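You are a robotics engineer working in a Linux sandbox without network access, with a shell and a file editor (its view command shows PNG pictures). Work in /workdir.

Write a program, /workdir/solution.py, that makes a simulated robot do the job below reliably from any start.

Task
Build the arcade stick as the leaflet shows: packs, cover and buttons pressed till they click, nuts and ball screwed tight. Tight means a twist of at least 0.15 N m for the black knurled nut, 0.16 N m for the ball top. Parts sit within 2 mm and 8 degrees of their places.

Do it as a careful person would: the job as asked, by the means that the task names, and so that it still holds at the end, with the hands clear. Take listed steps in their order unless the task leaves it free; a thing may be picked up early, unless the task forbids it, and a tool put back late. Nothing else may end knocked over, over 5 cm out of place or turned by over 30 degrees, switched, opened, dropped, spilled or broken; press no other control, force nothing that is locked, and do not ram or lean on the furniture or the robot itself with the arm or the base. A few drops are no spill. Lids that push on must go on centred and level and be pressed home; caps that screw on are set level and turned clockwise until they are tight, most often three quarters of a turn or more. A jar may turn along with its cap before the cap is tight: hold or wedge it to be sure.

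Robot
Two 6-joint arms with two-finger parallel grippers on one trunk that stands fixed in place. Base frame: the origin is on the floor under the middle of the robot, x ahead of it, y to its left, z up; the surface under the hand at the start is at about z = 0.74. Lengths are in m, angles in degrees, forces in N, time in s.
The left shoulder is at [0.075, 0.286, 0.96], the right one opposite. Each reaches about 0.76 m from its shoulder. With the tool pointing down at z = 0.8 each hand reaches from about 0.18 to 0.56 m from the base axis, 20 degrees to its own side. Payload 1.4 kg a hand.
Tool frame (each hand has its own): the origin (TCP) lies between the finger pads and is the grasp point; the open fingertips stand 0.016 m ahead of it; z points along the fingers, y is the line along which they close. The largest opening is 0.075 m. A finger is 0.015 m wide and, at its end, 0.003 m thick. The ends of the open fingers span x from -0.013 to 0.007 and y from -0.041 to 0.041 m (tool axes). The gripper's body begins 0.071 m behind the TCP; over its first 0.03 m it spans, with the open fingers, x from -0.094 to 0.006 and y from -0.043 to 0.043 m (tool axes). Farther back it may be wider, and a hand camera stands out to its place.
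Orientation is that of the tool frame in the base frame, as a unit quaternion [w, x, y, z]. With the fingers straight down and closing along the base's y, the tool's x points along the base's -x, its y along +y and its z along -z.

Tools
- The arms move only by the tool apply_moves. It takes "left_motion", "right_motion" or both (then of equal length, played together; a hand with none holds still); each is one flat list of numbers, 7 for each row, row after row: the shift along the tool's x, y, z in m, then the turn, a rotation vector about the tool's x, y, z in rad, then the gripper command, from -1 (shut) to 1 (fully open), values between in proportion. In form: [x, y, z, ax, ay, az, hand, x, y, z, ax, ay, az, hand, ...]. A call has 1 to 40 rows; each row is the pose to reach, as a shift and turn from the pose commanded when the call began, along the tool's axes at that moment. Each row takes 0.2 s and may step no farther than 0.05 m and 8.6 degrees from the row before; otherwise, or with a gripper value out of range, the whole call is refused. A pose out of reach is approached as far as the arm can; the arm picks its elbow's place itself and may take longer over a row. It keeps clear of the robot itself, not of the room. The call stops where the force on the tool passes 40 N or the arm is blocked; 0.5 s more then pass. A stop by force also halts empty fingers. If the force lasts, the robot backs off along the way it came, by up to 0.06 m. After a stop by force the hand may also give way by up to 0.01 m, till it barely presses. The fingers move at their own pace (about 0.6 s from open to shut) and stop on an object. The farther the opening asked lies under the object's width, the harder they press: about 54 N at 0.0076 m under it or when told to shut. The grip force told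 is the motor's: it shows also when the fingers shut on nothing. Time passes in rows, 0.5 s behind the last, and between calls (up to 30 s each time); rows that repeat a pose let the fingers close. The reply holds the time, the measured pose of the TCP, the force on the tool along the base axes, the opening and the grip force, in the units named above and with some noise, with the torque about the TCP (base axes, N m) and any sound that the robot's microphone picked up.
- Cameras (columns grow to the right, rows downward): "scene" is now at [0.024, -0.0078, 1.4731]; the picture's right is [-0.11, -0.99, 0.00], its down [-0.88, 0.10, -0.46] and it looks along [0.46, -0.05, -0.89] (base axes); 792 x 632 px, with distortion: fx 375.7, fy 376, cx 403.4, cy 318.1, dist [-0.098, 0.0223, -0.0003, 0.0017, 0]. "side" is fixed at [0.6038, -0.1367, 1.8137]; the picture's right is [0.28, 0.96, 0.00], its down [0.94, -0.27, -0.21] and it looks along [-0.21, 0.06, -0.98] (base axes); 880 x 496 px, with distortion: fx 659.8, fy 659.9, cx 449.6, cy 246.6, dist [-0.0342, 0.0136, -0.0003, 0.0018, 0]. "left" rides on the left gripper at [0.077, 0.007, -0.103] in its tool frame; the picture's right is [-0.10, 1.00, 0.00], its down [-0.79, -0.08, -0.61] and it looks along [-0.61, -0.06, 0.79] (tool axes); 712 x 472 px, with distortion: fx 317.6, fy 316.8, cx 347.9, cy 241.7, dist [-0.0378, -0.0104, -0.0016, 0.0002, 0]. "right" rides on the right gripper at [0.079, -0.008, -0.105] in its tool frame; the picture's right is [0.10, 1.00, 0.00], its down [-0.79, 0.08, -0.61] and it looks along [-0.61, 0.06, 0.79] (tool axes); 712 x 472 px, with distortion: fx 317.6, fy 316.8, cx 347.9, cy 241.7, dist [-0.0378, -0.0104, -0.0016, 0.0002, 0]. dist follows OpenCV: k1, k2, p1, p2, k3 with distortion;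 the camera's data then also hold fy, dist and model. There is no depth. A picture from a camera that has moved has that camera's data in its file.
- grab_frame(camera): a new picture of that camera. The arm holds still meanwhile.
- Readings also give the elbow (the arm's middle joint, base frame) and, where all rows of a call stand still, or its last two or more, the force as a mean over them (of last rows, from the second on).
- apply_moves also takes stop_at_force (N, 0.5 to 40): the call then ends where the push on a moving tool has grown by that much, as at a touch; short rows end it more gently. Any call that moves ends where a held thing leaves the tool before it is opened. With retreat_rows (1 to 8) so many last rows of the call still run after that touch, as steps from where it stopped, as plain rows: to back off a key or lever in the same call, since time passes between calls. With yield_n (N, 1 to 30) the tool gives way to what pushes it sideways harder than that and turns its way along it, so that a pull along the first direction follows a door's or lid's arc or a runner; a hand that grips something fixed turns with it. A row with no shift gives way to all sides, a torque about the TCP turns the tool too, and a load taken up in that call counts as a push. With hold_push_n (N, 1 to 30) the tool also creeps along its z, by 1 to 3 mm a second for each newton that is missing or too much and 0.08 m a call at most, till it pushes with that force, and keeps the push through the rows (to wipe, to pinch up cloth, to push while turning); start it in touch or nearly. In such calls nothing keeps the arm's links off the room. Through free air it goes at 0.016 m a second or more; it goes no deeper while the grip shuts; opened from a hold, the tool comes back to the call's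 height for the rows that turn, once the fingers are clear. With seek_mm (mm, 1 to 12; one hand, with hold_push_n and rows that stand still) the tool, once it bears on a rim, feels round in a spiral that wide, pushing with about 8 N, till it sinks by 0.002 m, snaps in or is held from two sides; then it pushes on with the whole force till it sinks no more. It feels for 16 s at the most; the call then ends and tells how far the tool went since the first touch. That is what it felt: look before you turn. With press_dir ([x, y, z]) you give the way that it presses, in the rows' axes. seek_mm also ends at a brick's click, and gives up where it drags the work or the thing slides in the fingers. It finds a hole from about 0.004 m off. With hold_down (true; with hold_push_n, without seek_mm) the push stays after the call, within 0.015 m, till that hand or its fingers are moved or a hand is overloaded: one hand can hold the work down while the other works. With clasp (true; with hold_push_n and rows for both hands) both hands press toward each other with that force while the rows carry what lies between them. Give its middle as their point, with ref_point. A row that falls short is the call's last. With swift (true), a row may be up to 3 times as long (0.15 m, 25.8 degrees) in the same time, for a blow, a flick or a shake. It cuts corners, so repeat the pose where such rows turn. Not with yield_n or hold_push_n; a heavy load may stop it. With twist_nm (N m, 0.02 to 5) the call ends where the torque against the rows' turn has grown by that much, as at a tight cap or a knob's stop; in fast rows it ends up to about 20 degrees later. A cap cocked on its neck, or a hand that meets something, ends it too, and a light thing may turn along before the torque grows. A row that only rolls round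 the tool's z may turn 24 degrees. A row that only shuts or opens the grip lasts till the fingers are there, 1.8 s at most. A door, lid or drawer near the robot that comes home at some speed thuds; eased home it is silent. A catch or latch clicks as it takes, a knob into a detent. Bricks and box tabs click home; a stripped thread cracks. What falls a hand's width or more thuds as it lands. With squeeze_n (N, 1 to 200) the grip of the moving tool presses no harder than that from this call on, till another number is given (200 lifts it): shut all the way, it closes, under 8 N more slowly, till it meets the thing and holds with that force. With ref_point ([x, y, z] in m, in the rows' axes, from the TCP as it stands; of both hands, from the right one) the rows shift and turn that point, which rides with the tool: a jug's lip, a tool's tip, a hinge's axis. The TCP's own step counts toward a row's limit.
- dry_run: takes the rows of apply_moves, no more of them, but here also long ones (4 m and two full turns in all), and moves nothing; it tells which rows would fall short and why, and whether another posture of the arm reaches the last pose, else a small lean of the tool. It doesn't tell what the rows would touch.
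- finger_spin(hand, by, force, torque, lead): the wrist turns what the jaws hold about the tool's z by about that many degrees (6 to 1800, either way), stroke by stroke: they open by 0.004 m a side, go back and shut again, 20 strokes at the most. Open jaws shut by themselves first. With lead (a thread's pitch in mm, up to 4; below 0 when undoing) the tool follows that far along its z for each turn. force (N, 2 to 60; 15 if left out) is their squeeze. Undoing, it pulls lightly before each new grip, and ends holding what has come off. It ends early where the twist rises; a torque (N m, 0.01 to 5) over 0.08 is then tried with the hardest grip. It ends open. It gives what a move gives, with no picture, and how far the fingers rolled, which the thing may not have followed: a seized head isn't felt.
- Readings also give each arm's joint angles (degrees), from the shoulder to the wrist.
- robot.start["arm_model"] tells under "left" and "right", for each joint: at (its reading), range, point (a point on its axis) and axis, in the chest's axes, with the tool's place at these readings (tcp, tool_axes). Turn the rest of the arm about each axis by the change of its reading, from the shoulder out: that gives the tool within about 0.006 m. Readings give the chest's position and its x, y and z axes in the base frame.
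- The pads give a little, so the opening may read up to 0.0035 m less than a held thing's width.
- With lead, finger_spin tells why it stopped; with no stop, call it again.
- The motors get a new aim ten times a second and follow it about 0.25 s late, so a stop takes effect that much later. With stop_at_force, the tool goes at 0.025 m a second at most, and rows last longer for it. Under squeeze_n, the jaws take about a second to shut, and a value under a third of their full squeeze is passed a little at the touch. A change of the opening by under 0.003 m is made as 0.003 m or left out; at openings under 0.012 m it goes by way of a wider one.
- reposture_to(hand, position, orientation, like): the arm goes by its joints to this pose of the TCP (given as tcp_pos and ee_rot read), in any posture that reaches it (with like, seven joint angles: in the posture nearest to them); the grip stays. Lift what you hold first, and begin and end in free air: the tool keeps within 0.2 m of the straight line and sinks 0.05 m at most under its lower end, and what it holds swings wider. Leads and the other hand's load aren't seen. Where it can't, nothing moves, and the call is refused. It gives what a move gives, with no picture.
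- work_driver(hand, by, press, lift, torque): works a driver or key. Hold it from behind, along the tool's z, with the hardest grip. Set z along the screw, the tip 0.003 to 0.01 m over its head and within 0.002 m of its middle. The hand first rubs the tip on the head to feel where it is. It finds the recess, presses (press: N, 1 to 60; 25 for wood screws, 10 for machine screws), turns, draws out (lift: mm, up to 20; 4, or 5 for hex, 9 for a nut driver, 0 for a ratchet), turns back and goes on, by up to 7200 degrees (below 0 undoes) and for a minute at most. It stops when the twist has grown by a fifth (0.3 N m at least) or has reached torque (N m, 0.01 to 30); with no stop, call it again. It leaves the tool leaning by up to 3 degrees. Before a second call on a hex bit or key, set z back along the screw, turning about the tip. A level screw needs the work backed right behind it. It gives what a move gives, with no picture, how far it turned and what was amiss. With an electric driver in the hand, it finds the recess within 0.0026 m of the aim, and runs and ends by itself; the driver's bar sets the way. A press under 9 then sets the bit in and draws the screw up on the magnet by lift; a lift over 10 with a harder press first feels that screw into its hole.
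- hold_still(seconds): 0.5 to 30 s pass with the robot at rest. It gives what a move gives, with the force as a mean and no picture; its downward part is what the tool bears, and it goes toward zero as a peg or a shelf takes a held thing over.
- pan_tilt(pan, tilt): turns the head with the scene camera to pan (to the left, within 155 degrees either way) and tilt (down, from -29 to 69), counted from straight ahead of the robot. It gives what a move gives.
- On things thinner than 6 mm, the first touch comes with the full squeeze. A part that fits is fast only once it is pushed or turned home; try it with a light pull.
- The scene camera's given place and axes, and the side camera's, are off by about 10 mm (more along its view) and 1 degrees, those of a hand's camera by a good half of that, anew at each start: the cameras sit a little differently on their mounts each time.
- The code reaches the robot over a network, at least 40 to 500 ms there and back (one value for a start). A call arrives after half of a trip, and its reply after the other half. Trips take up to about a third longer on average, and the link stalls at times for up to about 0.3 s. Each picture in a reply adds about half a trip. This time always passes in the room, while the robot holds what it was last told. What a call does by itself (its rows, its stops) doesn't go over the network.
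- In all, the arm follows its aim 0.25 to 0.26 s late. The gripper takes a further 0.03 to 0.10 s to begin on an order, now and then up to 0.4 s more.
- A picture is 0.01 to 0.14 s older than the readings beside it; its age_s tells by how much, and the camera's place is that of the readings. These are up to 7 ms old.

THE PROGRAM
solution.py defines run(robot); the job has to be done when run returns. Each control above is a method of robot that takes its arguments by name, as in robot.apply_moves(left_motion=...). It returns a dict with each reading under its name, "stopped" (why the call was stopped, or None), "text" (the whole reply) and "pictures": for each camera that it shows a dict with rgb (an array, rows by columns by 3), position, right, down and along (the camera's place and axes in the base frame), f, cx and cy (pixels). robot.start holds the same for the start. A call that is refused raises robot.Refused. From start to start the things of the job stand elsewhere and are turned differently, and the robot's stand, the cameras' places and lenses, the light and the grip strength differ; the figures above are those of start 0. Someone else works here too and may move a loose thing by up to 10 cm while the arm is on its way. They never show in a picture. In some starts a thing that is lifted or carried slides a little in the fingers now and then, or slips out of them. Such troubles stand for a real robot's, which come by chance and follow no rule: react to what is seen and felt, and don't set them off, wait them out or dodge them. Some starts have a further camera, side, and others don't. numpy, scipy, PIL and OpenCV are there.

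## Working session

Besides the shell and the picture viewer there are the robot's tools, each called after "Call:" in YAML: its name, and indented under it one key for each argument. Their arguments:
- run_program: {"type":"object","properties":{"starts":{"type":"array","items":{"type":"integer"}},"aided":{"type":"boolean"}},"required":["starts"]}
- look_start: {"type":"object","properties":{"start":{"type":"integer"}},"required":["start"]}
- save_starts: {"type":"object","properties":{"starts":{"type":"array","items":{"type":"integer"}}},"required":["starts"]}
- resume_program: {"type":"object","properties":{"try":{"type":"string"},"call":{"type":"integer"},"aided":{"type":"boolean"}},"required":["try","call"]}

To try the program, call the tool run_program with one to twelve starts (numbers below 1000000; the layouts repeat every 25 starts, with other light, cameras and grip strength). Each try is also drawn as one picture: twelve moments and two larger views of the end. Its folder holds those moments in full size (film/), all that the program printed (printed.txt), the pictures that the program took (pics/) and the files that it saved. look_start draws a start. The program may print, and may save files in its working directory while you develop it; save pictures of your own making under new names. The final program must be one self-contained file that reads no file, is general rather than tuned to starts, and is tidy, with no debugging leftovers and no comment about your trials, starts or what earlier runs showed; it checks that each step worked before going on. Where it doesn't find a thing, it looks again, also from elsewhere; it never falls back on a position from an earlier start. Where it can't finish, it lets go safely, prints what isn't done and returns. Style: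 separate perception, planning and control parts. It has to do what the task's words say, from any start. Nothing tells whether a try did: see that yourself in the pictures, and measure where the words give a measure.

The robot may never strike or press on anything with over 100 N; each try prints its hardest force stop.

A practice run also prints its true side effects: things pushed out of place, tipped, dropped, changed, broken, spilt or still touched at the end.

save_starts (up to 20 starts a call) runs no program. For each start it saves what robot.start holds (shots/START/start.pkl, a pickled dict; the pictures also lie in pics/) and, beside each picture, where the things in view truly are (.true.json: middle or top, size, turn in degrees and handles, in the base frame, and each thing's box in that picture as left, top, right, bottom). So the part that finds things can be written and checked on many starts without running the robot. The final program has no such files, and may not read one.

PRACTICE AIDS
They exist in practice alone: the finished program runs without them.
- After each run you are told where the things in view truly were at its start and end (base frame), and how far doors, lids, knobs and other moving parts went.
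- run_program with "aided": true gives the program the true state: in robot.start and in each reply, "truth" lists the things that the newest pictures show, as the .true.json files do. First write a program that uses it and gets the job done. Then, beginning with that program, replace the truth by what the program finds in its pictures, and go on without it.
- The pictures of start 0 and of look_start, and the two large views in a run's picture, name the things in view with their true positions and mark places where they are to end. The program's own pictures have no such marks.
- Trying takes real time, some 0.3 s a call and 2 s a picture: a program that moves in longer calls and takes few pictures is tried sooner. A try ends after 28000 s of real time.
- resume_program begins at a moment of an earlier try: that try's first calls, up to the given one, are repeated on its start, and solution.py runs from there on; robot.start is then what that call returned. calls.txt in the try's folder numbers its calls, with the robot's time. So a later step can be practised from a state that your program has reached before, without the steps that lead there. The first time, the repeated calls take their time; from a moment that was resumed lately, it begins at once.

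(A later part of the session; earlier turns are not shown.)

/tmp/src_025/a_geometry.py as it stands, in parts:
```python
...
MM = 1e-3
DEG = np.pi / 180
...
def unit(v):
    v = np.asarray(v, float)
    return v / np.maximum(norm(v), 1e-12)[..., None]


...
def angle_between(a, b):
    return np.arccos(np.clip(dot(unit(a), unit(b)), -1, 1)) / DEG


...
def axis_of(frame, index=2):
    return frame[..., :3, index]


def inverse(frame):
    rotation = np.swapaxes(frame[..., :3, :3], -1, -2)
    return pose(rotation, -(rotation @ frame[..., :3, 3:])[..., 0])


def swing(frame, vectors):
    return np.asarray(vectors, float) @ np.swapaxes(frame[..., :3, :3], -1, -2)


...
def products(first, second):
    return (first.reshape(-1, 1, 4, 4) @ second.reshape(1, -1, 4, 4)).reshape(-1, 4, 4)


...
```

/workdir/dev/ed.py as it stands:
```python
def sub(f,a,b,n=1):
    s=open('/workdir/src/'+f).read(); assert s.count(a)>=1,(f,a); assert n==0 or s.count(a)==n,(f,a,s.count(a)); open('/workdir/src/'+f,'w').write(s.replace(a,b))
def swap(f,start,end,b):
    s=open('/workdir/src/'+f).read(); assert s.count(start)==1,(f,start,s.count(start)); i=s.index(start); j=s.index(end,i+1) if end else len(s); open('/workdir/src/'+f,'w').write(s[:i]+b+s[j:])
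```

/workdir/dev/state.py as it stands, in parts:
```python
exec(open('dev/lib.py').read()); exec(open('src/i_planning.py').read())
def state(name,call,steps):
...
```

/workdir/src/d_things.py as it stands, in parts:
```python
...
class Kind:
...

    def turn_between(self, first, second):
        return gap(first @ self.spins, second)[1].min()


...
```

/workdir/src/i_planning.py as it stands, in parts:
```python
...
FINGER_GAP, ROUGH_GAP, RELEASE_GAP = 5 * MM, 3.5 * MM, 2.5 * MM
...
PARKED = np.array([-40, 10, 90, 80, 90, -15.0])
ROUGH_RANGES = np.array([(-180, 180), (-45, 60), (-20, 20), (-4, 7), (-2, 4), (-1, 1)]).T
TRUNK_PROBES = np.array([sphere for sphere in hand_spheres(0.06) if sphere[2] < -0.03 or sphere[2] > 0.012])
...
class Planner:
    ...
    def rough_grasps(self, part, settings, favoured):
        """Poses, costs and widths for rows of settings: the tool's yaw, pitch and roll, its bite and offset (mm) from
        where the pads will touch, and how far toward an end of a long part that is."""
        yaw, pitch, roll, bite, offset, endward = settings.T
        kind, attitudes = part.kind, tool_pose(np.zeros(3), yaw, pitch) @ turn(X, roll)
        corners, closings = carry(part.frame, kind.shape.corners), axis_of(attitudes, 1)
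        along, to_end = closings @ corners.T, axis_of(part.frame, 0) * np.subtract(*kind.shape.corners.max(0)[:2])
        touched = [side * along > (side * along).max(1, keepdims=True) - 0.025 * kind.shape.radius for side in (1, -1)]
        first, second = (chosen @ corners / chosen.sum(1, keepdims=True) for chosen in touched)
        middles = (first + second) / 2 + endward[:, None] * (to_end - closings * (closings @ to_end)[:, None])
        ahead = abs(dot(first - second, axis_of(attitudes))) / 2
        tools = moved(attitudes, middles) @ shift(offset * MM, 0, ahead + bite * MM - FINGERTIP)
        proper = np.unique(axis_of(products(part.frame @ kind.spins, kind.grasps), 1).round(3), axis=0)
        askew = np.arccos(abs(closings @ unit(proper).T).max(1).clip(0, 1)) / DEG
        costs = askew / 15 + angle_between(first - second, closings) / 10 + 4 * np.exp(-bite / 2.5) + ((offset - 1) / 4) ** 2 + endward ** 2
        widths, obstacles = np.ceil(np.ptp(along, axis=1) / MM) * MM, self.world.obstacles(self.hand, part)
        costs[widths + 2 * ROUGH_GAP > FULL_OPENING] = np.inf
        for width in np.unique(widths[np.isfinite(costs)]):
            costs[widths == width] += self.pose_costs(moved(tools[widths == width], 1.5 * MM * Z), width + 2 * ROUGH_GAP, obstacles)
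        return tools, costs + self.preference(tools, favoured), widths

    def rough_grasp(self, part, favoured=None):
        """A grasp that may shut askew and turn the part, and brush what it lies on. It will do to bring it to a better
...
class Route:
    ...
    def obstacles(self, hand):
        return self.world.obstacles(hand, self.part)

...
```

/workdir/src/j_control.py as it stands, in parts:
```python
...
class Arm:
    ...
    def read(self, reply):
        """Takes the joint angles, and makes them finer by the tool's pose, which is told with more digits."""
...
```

View /workdir/v/a.png

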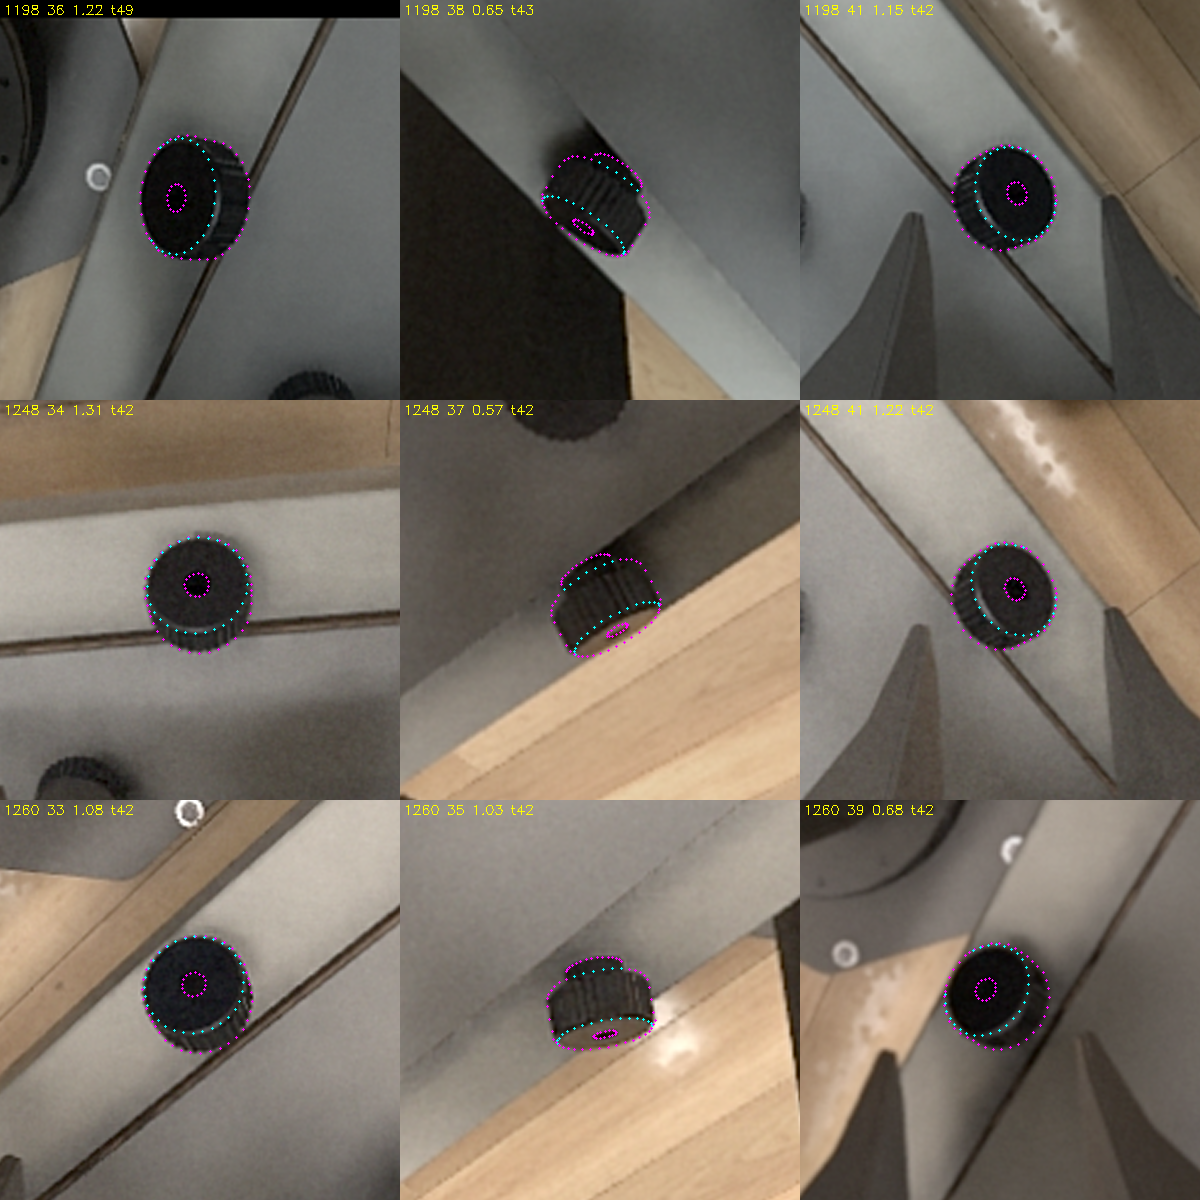

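```bash
cd /workdir; cat > /tmp/ed1.py <<'E'
exec(open('dev/ed.py').read())
sub('i_planning.py','''(-20, 20), (-4, 7),''','''(-20, 20), (-8, 7),''')
swap('i_planning.py','        proper = np.unique(axis_of(products','        costs[widths + 2 * ROUGH_GAP','''        widths, obstacles = np.ceil(np.ptp(along, axis=1) / MM) * MM, self.world.obstacles(self.hand, part)
        askew, final_widths = kind.nearest_closings(swing(inverse(part.frame), closings))
        # A part that turns its flat faces to the pads is held by a shallow bite; any other has to be passed.
        costs = np.where(final_widths < widths - 5 * MM, 4 * np.exp(-(bite + 8) / 2.5),
                         4 * np.exp(-bite / 2.5) + angle_between(first - second, closings) / 10)
        costs += askew / 15 + ((offset - 1) / 4) ** 2 + endward ** 2
''')
sub('d_things.py','''    def turn_between(self, first, second):
''','''    def nearest_closings(self, directions):
        """For directions in the part's frame: the angle to the nearest in which a grasp shuts, and that grasp's width."""
        closings, first = np.unique(axis_of(products(self.spins, self.grasps), 1).round(3), axis=0, return_index=True)
        alignments = abs(directions @ unit(closings).T).clip(0, 1)
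        return np.arccos(alignments.max(1)) / DEG, self.widths[first % len(self.widths)][alignments.argmax(1)]

    def turn_between(self, first, second):
''')
E
python3 /tmp/ed1.py; grep -n -A6 "^def products" src/a_geometry.py; bash dev/p2.sh /tmp/a9.py | grep -v inf
```

```text
127:def products(first, second):
128-    return (first.reshape(-1, 1, 4, 4) @ second.reshape(1, -1, 4, 4)).reshape(-1, 4, 4)
129-
130-
131-def circle(count):
132-    angles = np.arange(count) * 2 * np.pi / count
133-    return np.stack([np.cos(angles), np.sin(angles)], -1)
rough left [ 64.32 -11.43 -11.24  -3.96   1.36  -0.07] 4.247780442459512
   width 0.022 off -46 lean 15 cpu 2.0 part in tool [-0.42  1.43 17.91]
rough left [ 65.44  -4.99 -12.67  -4.45   0.96  -0.14] 4.3619693466533125
   width 0.022 off 46 lean 14 cpu 1.9 part in tool [-0.98 -1.44 17.97]
rough right [-98.07   0.56 -17.3    6.27   0.84  -0.31] 2.56920045055926
   width 0.058 off 27 lean 17 cpu 1.4 part in tool [11.34  0.02  8.85]
rough right [-98.07   0.56 -17.3    6.27   0.84  -0.31] 2.56920045055926
  route right True 0.058 2.56920045055926
rough left [-26.51  17.8   20.     7.     0.89  -0.33] 2.3524402577737247
   width 0.031 off 72 lean 26 cpu 1.2 part in tool [11.9   0.05  4.84]
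rough right [-30.51  -5.51  15.38   2.36   0.88  -0.22] 2.0537602942698423
   width 0.031 off 68 lean 16 cpu 1.3 part in tool [7.88 0.05 5.28]
rough left [-26.51  17.8   20.     7.     0.89  -0.33] 2.3524402577737247
rough right [-30.51  -5.51  15.38   2.36   0.88  -0.22] 2.0537602942698423
  route right True 0.031 2.0537602942698423
rough left [-78.92   0.06  16.28  -4.8    0.73  -0.08] 4.999132499953008
   width 0.022 off -45 lean 16 cpu 1.8 part in tool [-1.1   1.42 18.48]
rough right [ 57.66  -8.98 -10.68  -4.74   1.42  -0.24] 4.356870240407664
   width 0.022 off 51 lean 15 cpu 1.7 part in tool [-0.27 -1.33 17.94]
rough left [-74.26  -1.04  16.77  -5.01   0.82  -0.23] 4.940937080223643
   width 0.022 off 49 lean 16 cpu 1.6 part in tool [ 0.39 -1.39 18.35]
rough right [57.99 -8.25 -8.87 -4.72  0.91  0.01] 4.544470214805011
   width 0.022 off 50 lean 14 cpu 1.6 part in tool [-0.5  -1.36 17.85]
rough right [-10.99   0.03 -17.16   3.79   1.01   0.26] 2.1952045997006904
   width 0.049 off -21 lean 19 cpu 1.4 part in tool [-11.39  -0.02  11.36]
rough right [-10.99   0.03 -17.16   3.79   1.01   0.26] 2.1952045997006904
  route right True 0.049 2.1952045997006904
rough right [-46.65  -5.21 -14.67   4.51   1.21   0.  ] 2.402284220752931
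   width 0.035 off 63 lean 17 cpu 1.3 part in tool [2.34 0.04 2.04]
rough right [-46.65  -5.21 -14.67   4.51   1.21   0.  ] 2.402284220752931
  route right True 0.035 2.402284220752931
021_start385 knurled nut [194.59  23.09 749.61] [-0.63  0.22  0.74]
023_start398 knurled nut [208.4  192.36 749.64] [-0.67  0.    0.74]
025_start1023 knurled nut [211.44 195.05 749.39] [-0.67 -0.02  0.74]
025_start1060 bay cover [ 447.74 -274.82  767.59] [ 0.7  -0.01 -0.71]
025_start1148 bay cover [ 381.74 -160.83  765.71] [ 0.41  0.69 -0.6 ]
025_start1010 knurled nut [221.41  31.22 749.16] [-0.62  0.26  0.74]
025_start1010 bay cover [ 456.04 -292.89  766.6 ] [-0.18 -0.61  0.77]
025_start1085 bay cover [ 286.55 -379.12  768.3 ] [0.52 0.51 0.69]
```

```bash
cd /workdir; ls src dev; wc -l src/*.py; ls runs | tail -3
```

```text
dev:
arm0.py
balls.pkl
base0.py
brief.py
build.py
cal.pkl
cam0.py
caseba.py
core0.py
devhead.py
dry.pkl
e1.py
e2.py
e3.py
e4.py
e5.py
e6.py
e7.py
e8.py
e9.py
ed.py
f.sh
fake.py
fingba.py
g.sh
id0.pkl
id1.pkl
kin0.py
kinfit.py
lib.py
logonly.py
mk_nuts.py
mont.py
nuts.pkl
p2.sh
r1.py
resume.py
state.py
t_aim.py
t_all.py
t_ball.py
t_ball0.py
t_cal.py
t_case.py
t_col.py
t_dims.py
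t_dry.py
t_dry2.py
t_dry3.py
t_dry4.py
t_find.py
t_fits.py
t_fric.py
t_ghost.py
t_held.py
t_held2.py
t_hyp.py
t_hyp2.py
t_id.py
t_id2.py
t_look.py
t_mc.py
t_moved.py
t_nutfeat.py
t_nuts.py
t_over.py
t_plan.py
t_plays.py
t_push.py
t_reach.py
t_replay.py
t_scenes.py
t_seat.py
t_show.py
t_slide.py
t_spots.py
t_targets.py
t_v.py
t_why.py
t_why2.py
t_zoom.py
truth.pkl
x_drop.py
x_drop2.py

src:
a_geometry.py
b_arm.py
c_shapes.py
d_things.py
e_pictures.py
f_calibration.py
g_world.py
h_parts.py
i_planning.py
j_control.py
k_scout.py
l_job.py
   141 src/a_geometry.py
    74 src/b_arm.py
   145 src/c_shapes.py
   235 src/d_things.py
   209 src/e_pictures.py
   149 src/f_calibration.py
   160 src/g_world.py
   426 src/h_parts.py
   411 src/i_planning.py
   351 src/j_control.py
   189 src/k_scout.py
   229 src/l_job.py
  2719 total
026_start1248
026_start1260
026_start1273
```

```bash
cd /workdir; cat src/i_planning.py
```

```text
# ======================================================================================================================
# Planning
# ======================================================================================================================

HOVER = 0.035
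FINGER_GAP, ROUGH_GAP, RELEASE_GAP = 5 * MM, 3.5 * MM, 2.5 * MM
AMPLE_ROOM = 0.02
REGRASP_COST, FAILURE_COST = 6.0, 4.0
STRETCHED_ELBOW = 43
STROKE_STEP, LONGEST_STROKE, STROKE_GAP = 5.0, 170, 7 * MM
PARKED = np.array([-40, 10, 90, 80, 90, -15.0])
ROUGH_RANGES = np.array([(-180, 180), (-45, 60), (-20, 20), (-8, 7), (-2, 4), (-1, 1)]).T
TRUNK_PROBES = np.array([sphere for sphere in hand_spheres(0.06) if sphere[2] < -0.03 or sphere[2] > 0.012])


def room_for(frames, spheres, obstacles):
    """For each pose of a set of spheres: the least room beyond each obstacle's margin, and to anything but surfaces."""
    centres, radii = carry(frames, spheres[:, :3]).reshape(-1, 3), np.tile(spheres[:, 3], len(frames))
    owners = np.repeat(np.arange(len(frames)), len(spheres))
    room, elbow_room = np.full((2, len(frames)), AMPLE_ROOM)
    if not len(frames):
        return room, elbow_room
    low, high = centres - radii[:, None], centres + radii[:, None]
    lowest, highest = low.min(0), high.max(0)
    for obstacle in obstacles:
        start, end = obstacle.low - obstacle.margin - AMPLE_ROOM, obstacle.high + obstacle.margin + AMPLE_ROOM
        if (lowest > end).any() or (highest < start).any():
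            continue
        near = np.flatnonzero(low[:, 2] < end[2])
        near = near[((low[near] < end) & (high[near] > start)).all(1)]
        left = obstacle.shape.distance(carry(obstacle.inward, centres[near])) - radii[near] - obstacle.margin
        np.minimum.at(room, owners[near], left)
        if not obstacle.is_surface:
            np.minimum.at(elbow_room, owners[near], left)
    return room, elbow_room


def strain(joints):
    """A cost that grows toward the joints' ends and toward a stretched arm, and is infinite beyond them."""
    margins = np.minimum(joints - JOINT_LIMITS[:, 0], JOINT_LIMITS[:, 1] - joints)
    margins[..., 2] -= 22
    cost = (np.clip(1 - margins / 20, 0, None) ** 2).sum(-1)
    return np.where(margins.min(-1) > 3, cost, np.inf)


def part_spheres(kind):
    corners = kind.shape.corners
    corners = corners[::3] if kind.is_round else np.vstack([corners, kind.shape.edges["point"][::4]])
    return np.c_[corners, np.full(len(corners), 1 * MM)]


@dataclass
class Choice:
    """A pose, or a run of poses, for a hand."""
    hand: str
    tool: np.ndarray
    cost: float


@dataclass
class Grasp(Choice):
    width: float
    opening: float
    is_rough: bool = False

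    def is_like(self, hand, tools):
        distance, angle = gap(self.tool, tools)
        return (self.hand == hand) & (distance < 0.012) & (angle < 17)

    def following(self, kind, before, after):
        """A rough grasp is hard to come by, so it moves along with a part that has hardly moved; else None."""
        if self.is_rough and gap(before, after)[0] < 3 * MM and kind.turn_between(before, after) < 15:
            return replace(self, tool=moved(self.tool, (place_of(after) - place_of(before)) * [1, 1, 0]))
        return None

    def cost_of_change(self, hand, tools):
        return np.where(self.is_like(hand, tools), gap(tools, self.tool)[1] / 30, 2.5)


def cost_of(choice):
    return choice.cost


class Planner:
    """Chooses poses and paths for one hand."""

    def __init__(self, world, calibration):
        self.world, self.calibration, self.hand = world, calibration, calibration.hand
        self.trunk = [Obstacle(CHEST, np.eye(4), 15 * MM), Obstacle(SHOULDER, pose(place=shoulder_of(self.hand)), 14 * MM)]

    def trunk_room(self, joints):
        return room_for(chain(self.hand, joints)[0], TRUNK_PROBES, self.trunk)[0]

    def reach_costs(self, tools):
        joints = self.calibration.joints(tools, exact=False)
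        costs = strain(joints) + np.nan_to_num(np.clip((STRETCHED_ELBOW + 12 - joints[:, 2]) / 25, 0, None)) ** 2
        near = np.flatnonzero(np.isfinite(costs) & (place_of(tools @ shift(z=-0.1))[:, 0] < 0.32))
        room = self.trunk_room(joints[near])
        costs[near] += np.where(room > 0, np.clip(1 - room / 0.01, 0, None) ** 2, np.inf)
        return costs

    def pose_costs(self, tools, opening, obstacles, hover=HOVER):
        """What it costs to come down to each pose from above with the fingers that far apart."""
        costs = np.where(axis_of(tools)[:, 2] < -0.45, 0.0, np.inf)
        for lift in (0, hover):
            alive = np.flatnonzero(np.isfinite(costs))
            costs[alive] += self.reach_costs(moved(tools[alive], lift * Z)) / 2
        spheres = hand_spheres(opening)
        for lift, chosen in ((0, spheres[[0, 3, -1]]), (0, spheres), (hover / 2, spheres), (hover, spheres)):
            alive = np.flatnonzero(np.isfinite(costs))
            room, elbow_room = room_for(moved(tools[alive], lift * Z), chosen, obstacles)
            crowding = 3 * np.clip(1 - elbow_room / 0.008, 0, None) ** 2 * (chosen is spheres) / (1 + 2 * (lift > 0))
            costs[alive] += np.where(room > 0, crowding, np.inf)
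        return costs + (angle_between(axis_of(tools), -Z) / 35) ** 2 + 4 * axis_of(tools, 1)[:, 2] ** 2

    def preference(self, tools, favoured):
        """Poses like those of grasps that have failed cost more, and those like the favoured grasp less."""
        costs = sum(FAILURE_COST * grasp.is_like(self.hand, tools) for grasp in self.world.failed_grasps)
        return costs if favoured is None else costs + favoured.cost_of_change(self.hand, tools)

    def grasp_costs(self, kind, frame, obstacles, grasps=None, widths=None, finger_gap=FINGER_GAP, stroke=0, favoured=None):
        """For each grasp of a part at this pose: the cost and the tool's pose at the best spin.

        The hand is to be able to turn the part clockwise from there by `stroke` spins.
        """
        grasps, widths = (kind.grasps, kind.widths) if grasps is None else (grasps, widths)
        if kind.is_round and abs(frame[2, 2]) < 0.99:
            frame = frame @ turn(Z, np.arctan2(frame[2, 1], frame[2, 0]) / DEG)
        tools = (frame @ kind.spins)[:, None] @ grasps
        costs = np.empty(tools.shape[:2])
        for width in np.unique(widths):
            chosen = widths == width
            costs[:, chosen] = self.pose_costs(tools[:, chosen].reshape(-1, 4, 4), width + 2 * finger_gap,
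                                               obstacles).reshape(len(tools), -1)
        costs = np.mean([np.roll(costs, spins, 0) for spins in range(stroke + 1)], 0) + self.preference(tools, favoured)
        best, columns = costs.argmin(0), np.arange(len(grasps))
        return costs[best, columns], tools[best, columns]

    def rough_grasps(self, part, settings, favoured):
        """Poses, costs and widths for rows of settings: the tool's yaw, pitch and roll, its bite and offset (mm) from
        where the pads will touch, and how far toward an end of a long part that is."""
        yaw, pitch, roll, bite, offset, endward = settings.T
        kind, attitudes = part.kind, tool_pose(np.zeros(3), yaw, pitch) @ turn(X, roll)
        corners, closings = carry(part.frame, kind.shape.corners), axis_of(attitudes, 1)
        along, to_end = closings @ corners.T, axis_of(part.frame, 0) * np.subtract(*kind.shape.corners.max(0)[:2])
        touched = [side * along > (side * along).max(1, keepdims=True) - 0.025 * kind.shape.radius for side in (1, -1)]
        first, second = (chosen @ corners / chosen.sum(1, keepdims=True) for chosen in touched)
        middles = (first + second) / 2 + endward[:, None] * (to_end - closings * (closings @ to_end)[:, None])
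        ahead = abs(dot(first - second, axis_of(attitudes))) / 2
        tools = moved(attitudes, middles) @ shift(offset * MM, 0, ahead + bite * MM - FINGERTIP)
        widths, obstacles = np.ceil(np.ptp(along, axis=1) / MM) * MM, self.world.obstacles(self.hand, part)
        askew, final_widths = kind.nearest_closings(swing(inverse(part.frame), closings))
        # A part that turns its flat faces to the pads is held by a shallow bite; any other has to be passed.
        costs = np.where(final_widths < widths - 5 * MM, 4 * np.exp(-(bite + 8) / 2.5),
                         4 * np.exp(-bite / 2.5) + angle_between(first - second, closings) / 10)
        costs += askew / 15 + ((offset - 1) / 4) ** 2 + endward ** 2
        costs[widths + 2 * ROUGH_GAP > FULL_OPENING] = np.inf
        for width in np.unique(widths[np.isfinite(costs)]):
            costs[widths == width] += self.pose_costs(moved(tools[widths == width], 1.5 * MM * Z), width + 2 * ROUGH_GAP, obstacles)
        return tools, costs + self.preference(tools, favoured), widths

    def rough_grasp(self, part, favoured=None):
        """A grasp that may shut askew and turn the part, and brush what it lies on. It will do to bring it to a better
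        place. Shallow ones fit most easily, so half of the search begins with those."""
        random = np.random.default_rng(0)
        settings = random.uniform(*ROUGH_RANGES, (40000, 6))
        settings[::2, 3] = ROUGH_RANGES[0, 3]
        for spread in (1, 1, 0.5, 0.5, 0.3):
            best = settings[np.argsort(self.rough_grasps(part, settings, favoured)[1])[:20]]
            steps = spread * random.normal(0, (8, 5, 5, 1.5, 1.5, 0.3), (100, *best.shape))
            settings = np.vstack([best, *np.clip(best + steps, *ROUGH_RANGES)])
        tool, cost, width = min(zip(*self.rough_grasps(part, settings, favoured)), key=lambda grasp: grasp[1])
        say("rough", self.hand, best[0], cost)  # dev
        return Grasp(self.hand, tool, cost, width, width + 2 * ROUGH_GAP, is_rough=True)

    def raised(self, joints, lift):
        """The posture that much higher: straight up where that is in reach, else tipped back at the shoulder."""
        tool = chain(self.hand, joints)[0]
        higher = solve_joints(self.hand, moved(tool, lift * Z))
        if strain(higher) < strain(joints) + 0.5:
            return higher
        return joints - np.eye(6)[1] * lift / max(0.2, norm((place_of(tool) - shoulder_of(self.hand))[:2])) / DEG

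    def path(self, start, goal, spheres, but=None):
        """Joint postures from one to another, over whatever lies between."""
        obstacles, best = self.world.obstacles(self.hand, but), None
        for lift in (0, 0.02, 0.04, 0.06, 0.09, 0.12, 0.16, 0.2):
            first, last = self.raised(start, lift), self.raised(goal, lift)
            count = int(abs(last - first).max() / 1.5) + 2
            postures = np.linspace(first, last, count)
            room = np.minimum(room_for(self.calibration.tool(postures), spheres, obstacles)[0], self.trunk_room(postures) + 0.01)
            wanted = np.minimum(0.015, np.minimum(room[0] + 0.002 * np.arange(count), room[-1] + 0.002 * np.arange(count)[::-1]))
            shortfall = (np.maximum(wanted, 0.004) - 0.001 - room).max()
            if best is None or shortfall < best[0]:
                best = shortfall, lift, first, last
            if shortfall <= 0:
                break
        _, lift, first, last = best
        return [first, last, goal] if lift else [goal]

    def practice_views(self, joints, count):
        """Postures that differ widely and all show the case, in a handy order."""
        yaw, pitch, lean, side, distance = grid(np.arange(0, 360, 20), range(-20, 51, 14), (-22, 0, 22), (-0.08, 0, 0.08), (0.2, 0.26)).T
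        attitudes, eye = tool_pose(np.zeros(3), yaw, pitch) @ turn(X, lean), place_of(self.calibration.mount())
        sights = eye + np.outer(distance, [-np.sin(17 * DEG), 0, np.cos(17 * DEG)])
        targets = carry(self.world.case, np.outer(side, Y) - 0.01 * X)
        tools = moved(attitudes, targets - (attitudes[:, :3, :3] @ sights[..., None])[..., 0])
        postures = self.calibration.joints(tools, exact=False)
        usable = (self.reach_costs(tools) < 0.5) & (angle_between(place_of(tools @ pose(place=eye)) - targets, Z) < 42)
        spheres = hand_spheres(FULL_OPENING) + [0, 0, 0, 0.02]
        postures = postures[usable][room_for(tools[usable], spheres, self.world.obstacles(self.hand))[0] > 0.015]
        scaled = postures / [20, 25, 25, 30, 15, 60]
        chosen = [norm(scaled - scaled.mean(0)).argmin()]
        while len(chosen) < count:
            chosen.append(norm(scaled[:, None] - scaled[chosen]).min(1).argmax())
        tour = [joints]
        while chosen:
            tour.append(postures[chosen.pop(int(abs(postures[chosen] - tour[-1]).max(1).argmin()))])
        return tour[1:]

    def cheapest_with_room(self, tools, costs, joints, spheres, room, but=None):
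        """The poses in reach that leave this much room, cheapest first, and their costs with the way there."""
        costs = costs + self.reach_costs(tools)
        costs += np.nan_to_num(abs(self.calibration.joints(tools, exact=False) - joints).max(1)) / 120
        order = np.argsort(costs)[:min(400, np.isfinite(costs).sum())]
        order = order[room_for(tools[order], spheres, self.world.obstacles(self.hand, but))[0] > room]
        return tools[order], costs[order]

    def viewpoint(self, target, joints, distance, slant, toward=Z, avoid=(), but=None):
        """A pose from which the hand's camera sees a point at a slant to `toward`, and not as the eyes in `avoid` did."""
        yaw, pitch, ahead, scale = grid(np.arange(0, 360, 15), np.arange(-22.5, 76, 7.5), (9, 17, 25), (1, 1.25, 1.6)).T
        attitudes, eye = tool_pose(np.zeros(3), yaw, pitch), place_of(self.calibration.mount())
        sights = eye + (distance * scale)[:, None] * np.c_[-np.sin(ahead * DEG), 0 * ahead, np.cos(ahead * DEG)]
        tools = moved(attitudes, target - (attitudes[:, :3, :3] @ sights[..., None])[..., 0])
        backs = place_of(tools @ pose(place=eye)) - target
        costs = ((angle_between(backs, toward) - slant) / 15) ** 2 + 3 * (scale - 1) + abs(ahead - 17) / 40
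        for other in avoid:
            costs += 6 * np.exp(-(angle_between(backs, other - target) / 35) ** 2)
        tools, costs = self.cheapest_with_room(tools, costs, joints, hand_spheres(FULL_OPENING), 0.012, but)
        if not len(tools):
            return Choice(self.hand, None, np.inf)
        lines = target + (place_of(tools @ pose(place=eye))[:, None] - target) * np.linspace(0.08, 0.9, 14)[:, None]
        room = room_for(pose(place=lines.reshape(-1, 3)), np.zeros((1, 4)), self.world.obstacles(self.hand, but) + self.trunk)[0]
        costs += 8 * np.clip(1 - room.reshape(-1, 14).min(1) / 0.008, 0, 2)
        return Choice(self.hand, tools[costs.argmin()], costs.min())

    def showing_pose(self, in_hand, joints, spheres):
        """A pose, low in front of the robot, in which the underside of a held part faces the other arm."""
        side = SIDES[self.hand]
        x, z, yaw, pitch, roll = grid((0.3, 0.36), (0.87, 0.9), range(0, 360, 15), range(15, 91, 15), range(-90, 181, 45)).T
        tools = tool_pose(np.c_[x, np.full(len(x), 0.03 * side), z], yaw, pitch) @ turn(Z, roll)
        costs = (angle_between(-axis_of(tools @ in_hand), [0, -side, -0.25]) / 15) ** 2 + z / 0.05
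        costs[axis_of(tools)[:, 1] * side > 0.1] = np.inf
        tools, costs = self.cheapest_with_room(tools, costs, joints, spheres, 0.015)
        return Choice(self.hand, tools[costs.argmin()], costs.min()) if len(tools) else Choice(self.hand, None, np.inf)

    def pressing_pose(self, part, joints):
        """A pose in which the shut fingertips touch the middle of a part's top."""
        top = place_of(part.frame) + part.kind.shape.corners[:, 2].max() * Z
        tools = tool_pose(top, *grid(np.arange(0, 360, 15), np.arange(-45, 46, 7.5)).T) @ shift(0, 0, -FINGERTIP)
        costs = self.pose_costs(moved(tools, 4 * MM * Z), 0, self.world.obstacles(self.hand, part), 0.02)
        costs += (angle_between(axis_of(tools), -Z) / 20) ** 2
        costs += np.nan_to_num(abs(self.calibration.joints(tools, exact=False) - joints).max(1)) / 60
        return Choice(self.hand, tools[costs.argmin()], costs.min())

    def turning_costs(self, tools, opening, part):
        """The fingertips may pass things closely; the rest of the hand swings wider and is given more room."""
        spheres = hand_spheres(opening)
        spheres[:, 3] += np.interp(spheres[:, 2], (-8 * MM, 10 * MM), (3 * MM, -1 * MM))
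        room = room_for(tools, spheres, self.world.obstacles(self.hand, part))[0]
        return np.where(room > 0, self.reach_costs(tools), np.inf)

    def is_bent(self, tools):
        """Whether the elbow is bent enough for fine work."""
        return np.nan_to_num(self.calibration.joints(tools, exact=False)[:, 2]) > STRETCHED_ELBOW

    def first_stroke(self, part, frame, in_hand, opening):
        """The poses through which a part that is at `frame` can be turned clockwise in the grasp that brought it."""
        tools = frame @ turn(Z, -np.arange(0, 220, STROKE_STEP)) @ inverse(in_hand)
        usable = np.isfinite(self.turning_costs(tools, opening, part)) & self.is_bent(tools)
        return tools[:max(2, np.argmin(np.r_[usable, False]))]

    def best_stroke(self, part, thread):
        """The poses of a clockwise sweep of the fingers round a mounted part, where there is most room for it."""
        best, point = Choice(self.hand, None, np.inf), place_of(part.frame) + thread.height * MM * Z
        for lean in (0, 7.5, -7.5, 15, -15, 22.5, -22.5, 30, -30, 37.5):
            tools = pose(place=point) @ turn(Z, -np.arange(0, 720, STROKE_STEP)) @ pinch(thread.bite, 180 - lean)
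            costs = self.turning_costs(tools, thread.width * MM + 2 * STROKE_GAP, part) + self.reach_costs(moved(tools, 0.025 * Z))
            for usable, risk in ((np.isfinite(costs) & self.is_bent(tools), 0), (np.isfinite(costs), 6)):
                edges = np.flatnonzero(np.diff(np.r_[False, usable, False])).reshape(-1, 2)
                for start, end in edges[np.diff(edges)[:, 0] > 5]:
                    cost = 1000 / (STROKE_STEP * (end - start - 1)) + costs[start:end].mean() / 2 + abs(lean) / 15 + risk
                    spare = max(0, int(end - start - LONGEST_STROKE / STROKE_STEP) // 2)
                    best = min(best, Choice(self.hand, tools[start + spare:end - spare], cost), key=cost_of)
        return best


class Route:
    """How a part gets to its seat: at once, or by being set down on the mat and taken again in another grasp."""

    def __init__(self, world, planners, part, step):
        self.world, self.planners, self.part, self.kind, self.step = world, planners, part, part.kind, step
        self.seat_costs, self.stations, self.tables, self.values = {}, None, {}, None

    def obstacles(self, hand):
        return self.world.obstacles(hand, self.part)

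    def at_seat(self, hand, grasps=None, widths=None):
        stroke = 3 if isinstance(self.step.fastening, Thread) else 0
        costs, tools = map(np.array, zip(*[
            self.planners[hand].grasp_costs(self.kind, self.world.case @ arrival, self.obstacles(hand), grasps, widths,
                                            RELEASE_GAP, stroke) for arrival in self.step.arrivals()]))
        costs = 1.5 * costs + np.array(self.step.tilts)[:, None] / 3
        best, columns = costs.argmin(0), np.arange(costs.shape[1])
        return costs[best, columns], tools[best, columns]

    def free_spots(self):
        """Roomy places on the mat, within easy reach of either hand or of both."""
        half = self.kind.shape.corners.max(0)[:2].min()
        spots = grid(*(np.arange(low + half + 0.012, high - half - 0.011, 0.012) for low, high in MAT_AREA.T), [0.0])
        spots = carry(self.world.bench, spots) * [1, 1, 0] + (MAT_TOP + 0.004) * Z
        upright = [obstacle for obstacle in self.world.obstacles(but=self.part) if obstacle.shape not in (MAT, TABLE)]
        room = np.min([obstacle.shape.distance(carry(obstacle.inward, spots)) for obstacle in upright], 0) - half
        base = np.where(room > 0.012, 3 * np.clip(1 - room / 0.05, 0, None) ** 2, np.inf)
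        base += norm(spots - place_of(self.part.frame)) + norm(spots - place_of(self.world.case @ self.step.seat))
        reach = [((norm((spots - shoulder_of(hand))[:, :2]) - 0.4) / 0.08) ** 2 for hand in SIDES]
        chosen = []
        for costs in (sum(reach), *reach, sum(reach), *reach):
            costs = costs + base + sum(np.where(norm(spots - spot) < 0.06, np.inf, 0) for spot in chosen)
            if np.isfinite(costs.min()):
                chosen.append(spots[costs.argmin()])
        return chosen

    def find_stations(self):
        """Resting poses on the mat, each with what is left to do from there."""
        kind, frames, risks = self.kind, [], []
        overturned = angle_between(axis_of(self.part.frame), Z) > 15
        for spot, (index, rest) in itertools.product(self.free_spots(), enumerate(kind.rests)):
            up = axis_of(rest)[2]
            if index == 0 or overturned and up > -0.99:
                yaws = [0] if index == 0 and kind.is_round else np.arange(0, kind.period if index == 0 else 360, 30)
                frames += [self.world.resting(kind, turn(Z, yaw) @ rest, spot) for yaw in yaws]
                risks += [1.5 * bool(index)] * len(yaws)
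        frames, risks = np.reshape(frames, (-1, 4, 4)), np.array(risks)
        fits = room_for(frames, part_spheres(kind), self.world.obstacles(but=self.part))[1] > 0.005
        fits &= room_for(moved(frames, 0.01 * Z), part_spheres(kind), self.world.obstacles(but=self.part))[0] > 0.005
        self.stations, risks = frames[fits], risks[fits]
        self.tables = {hand: np.reshape([planner.grasp_costs(kind, frame, self.obstacles(hand))[0] for frame in self.stations],
                                        (-1, len(kind.grasps))) for hand, planner in self.planners.items()}
        self.values = np.full(len(self.stations), np.inf)
        for _ in range(4):
            self.values = REGRASP_COST + risks + np.min([(table + kind.costs + self.costs_to_go(hand)).min(1)
                                                         for hand, table in self.tables.items()], 0)

    def costs_to_go(self, hand):
        if hand not in self.seat_costs:
            self.seat_costs[hand] = self.at_seat(hand)[0]
        if self.stations is None or not len(self.stations):
            return self.seat_costs[hand]
        return np.minimum(self.seat_costs[hand], (self.tables[hand] + self.values[:, None]).min(0))

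    def grasp(self, favoured=None):
        """The best first grasp, or None. Where none fits, the fingers open less, or take the part roughly."""
        kind, frame = self.kind, self.part.frame
        itself = [Obstacle(kind.shape, frame, -4 * MM, is_surface=True)]
        for finger_gap in () if favoured and favoured.is_rough else (FINGER_GAP, RELEASE_GAP):
            picks = [(hand, *planner.grasp_costs(kind, frame, self.obstacles(hand) + itself, finger_gap=finger_gap, favoured=favoured))
                     for hand, planner in self.planners.items()]
            picks = [pick for pick in picks if np.isfinite(pick[1]).any()]
            while picks:
                best = min((self.best_of(*pick, finger_gap) for pick in picks), key=cost_of)
                if best.cost < REGRASP_COST + 1 or self.stations is not None:
                    if np.isfinite(best.cost):
                        return best
                    break
                self.find_stations()
        best = min((planner.rough_grasp(self.part, favoured) for planner in self.planners.values()), key=cost_of)
        return best if np.isfinite(best.cost) else None

    def best_of(self, hand, costs, tools, finger_gap):
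        """Of one hand's grasps, the one with the cheapest way on."""
        costs = costs + self.kind.costs + self.costs_to_go(hand)
        best = costs.argmin()
        width = self.kind.widths[best]
        return Grasp(hand, tools[best], costs[best], width, width + 2 * finger_gap)

    def to_seat(self, hand, grasp, width):
        (cost,), (tool,) = self.at_seat(hand, grasp[None], np.array([width]))
        return Choice(hand, tool, cost)

    def to_station(self, hand, grasp, width):
        if self.stations is None:
            self.find_stations()
        best = Choice(hand, None, np.inf)
        for frame, value in sorted(zip(self.stations, np.minimum(self.values, 100)), key=lambda item: item[1]):
            if value < best.cost:
                (cost,), (tool,) = self.planners[hand].grasp_costs(self.kind, moved(frame, 1.5 * MM * Z), self.obstacles(hand),
                                                                   grasp[None], np.array([width]), RELEASE_GAP)
                best = min(best, Choice(hand, tool, cost + value), key=cost_of)
        return best

    def to_mat(self, hand, spheres):
        """A pose low over the mat in which to let go of the part, however it is held."""
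        attitudes = tool_pose(np.zeros(3), *grid(np.arange(0, 360, 30), np.arange(-30, 46, 15)).T)
        depths = (spheres[:, 3] - carry(attitudes, spheres[:, :3])[..., 2]).max(1) + 2 * MM
        tools = products(pose(place=np.array(self.free_spots()) * [1, 1, 0] + MAT_TOP * Z), moved(attitudes, np.outer(depths, Z)))
        costs = self.planners[hand].reach_costs(tools) + angle_between(axis_of(tools), -Z) / 30
        costs[room_for(tools, spheres, self.obstacles(hand))[0] < 0] = np.inf
        return Choice(hand, tools[costs.argmin()], costs.min())
```

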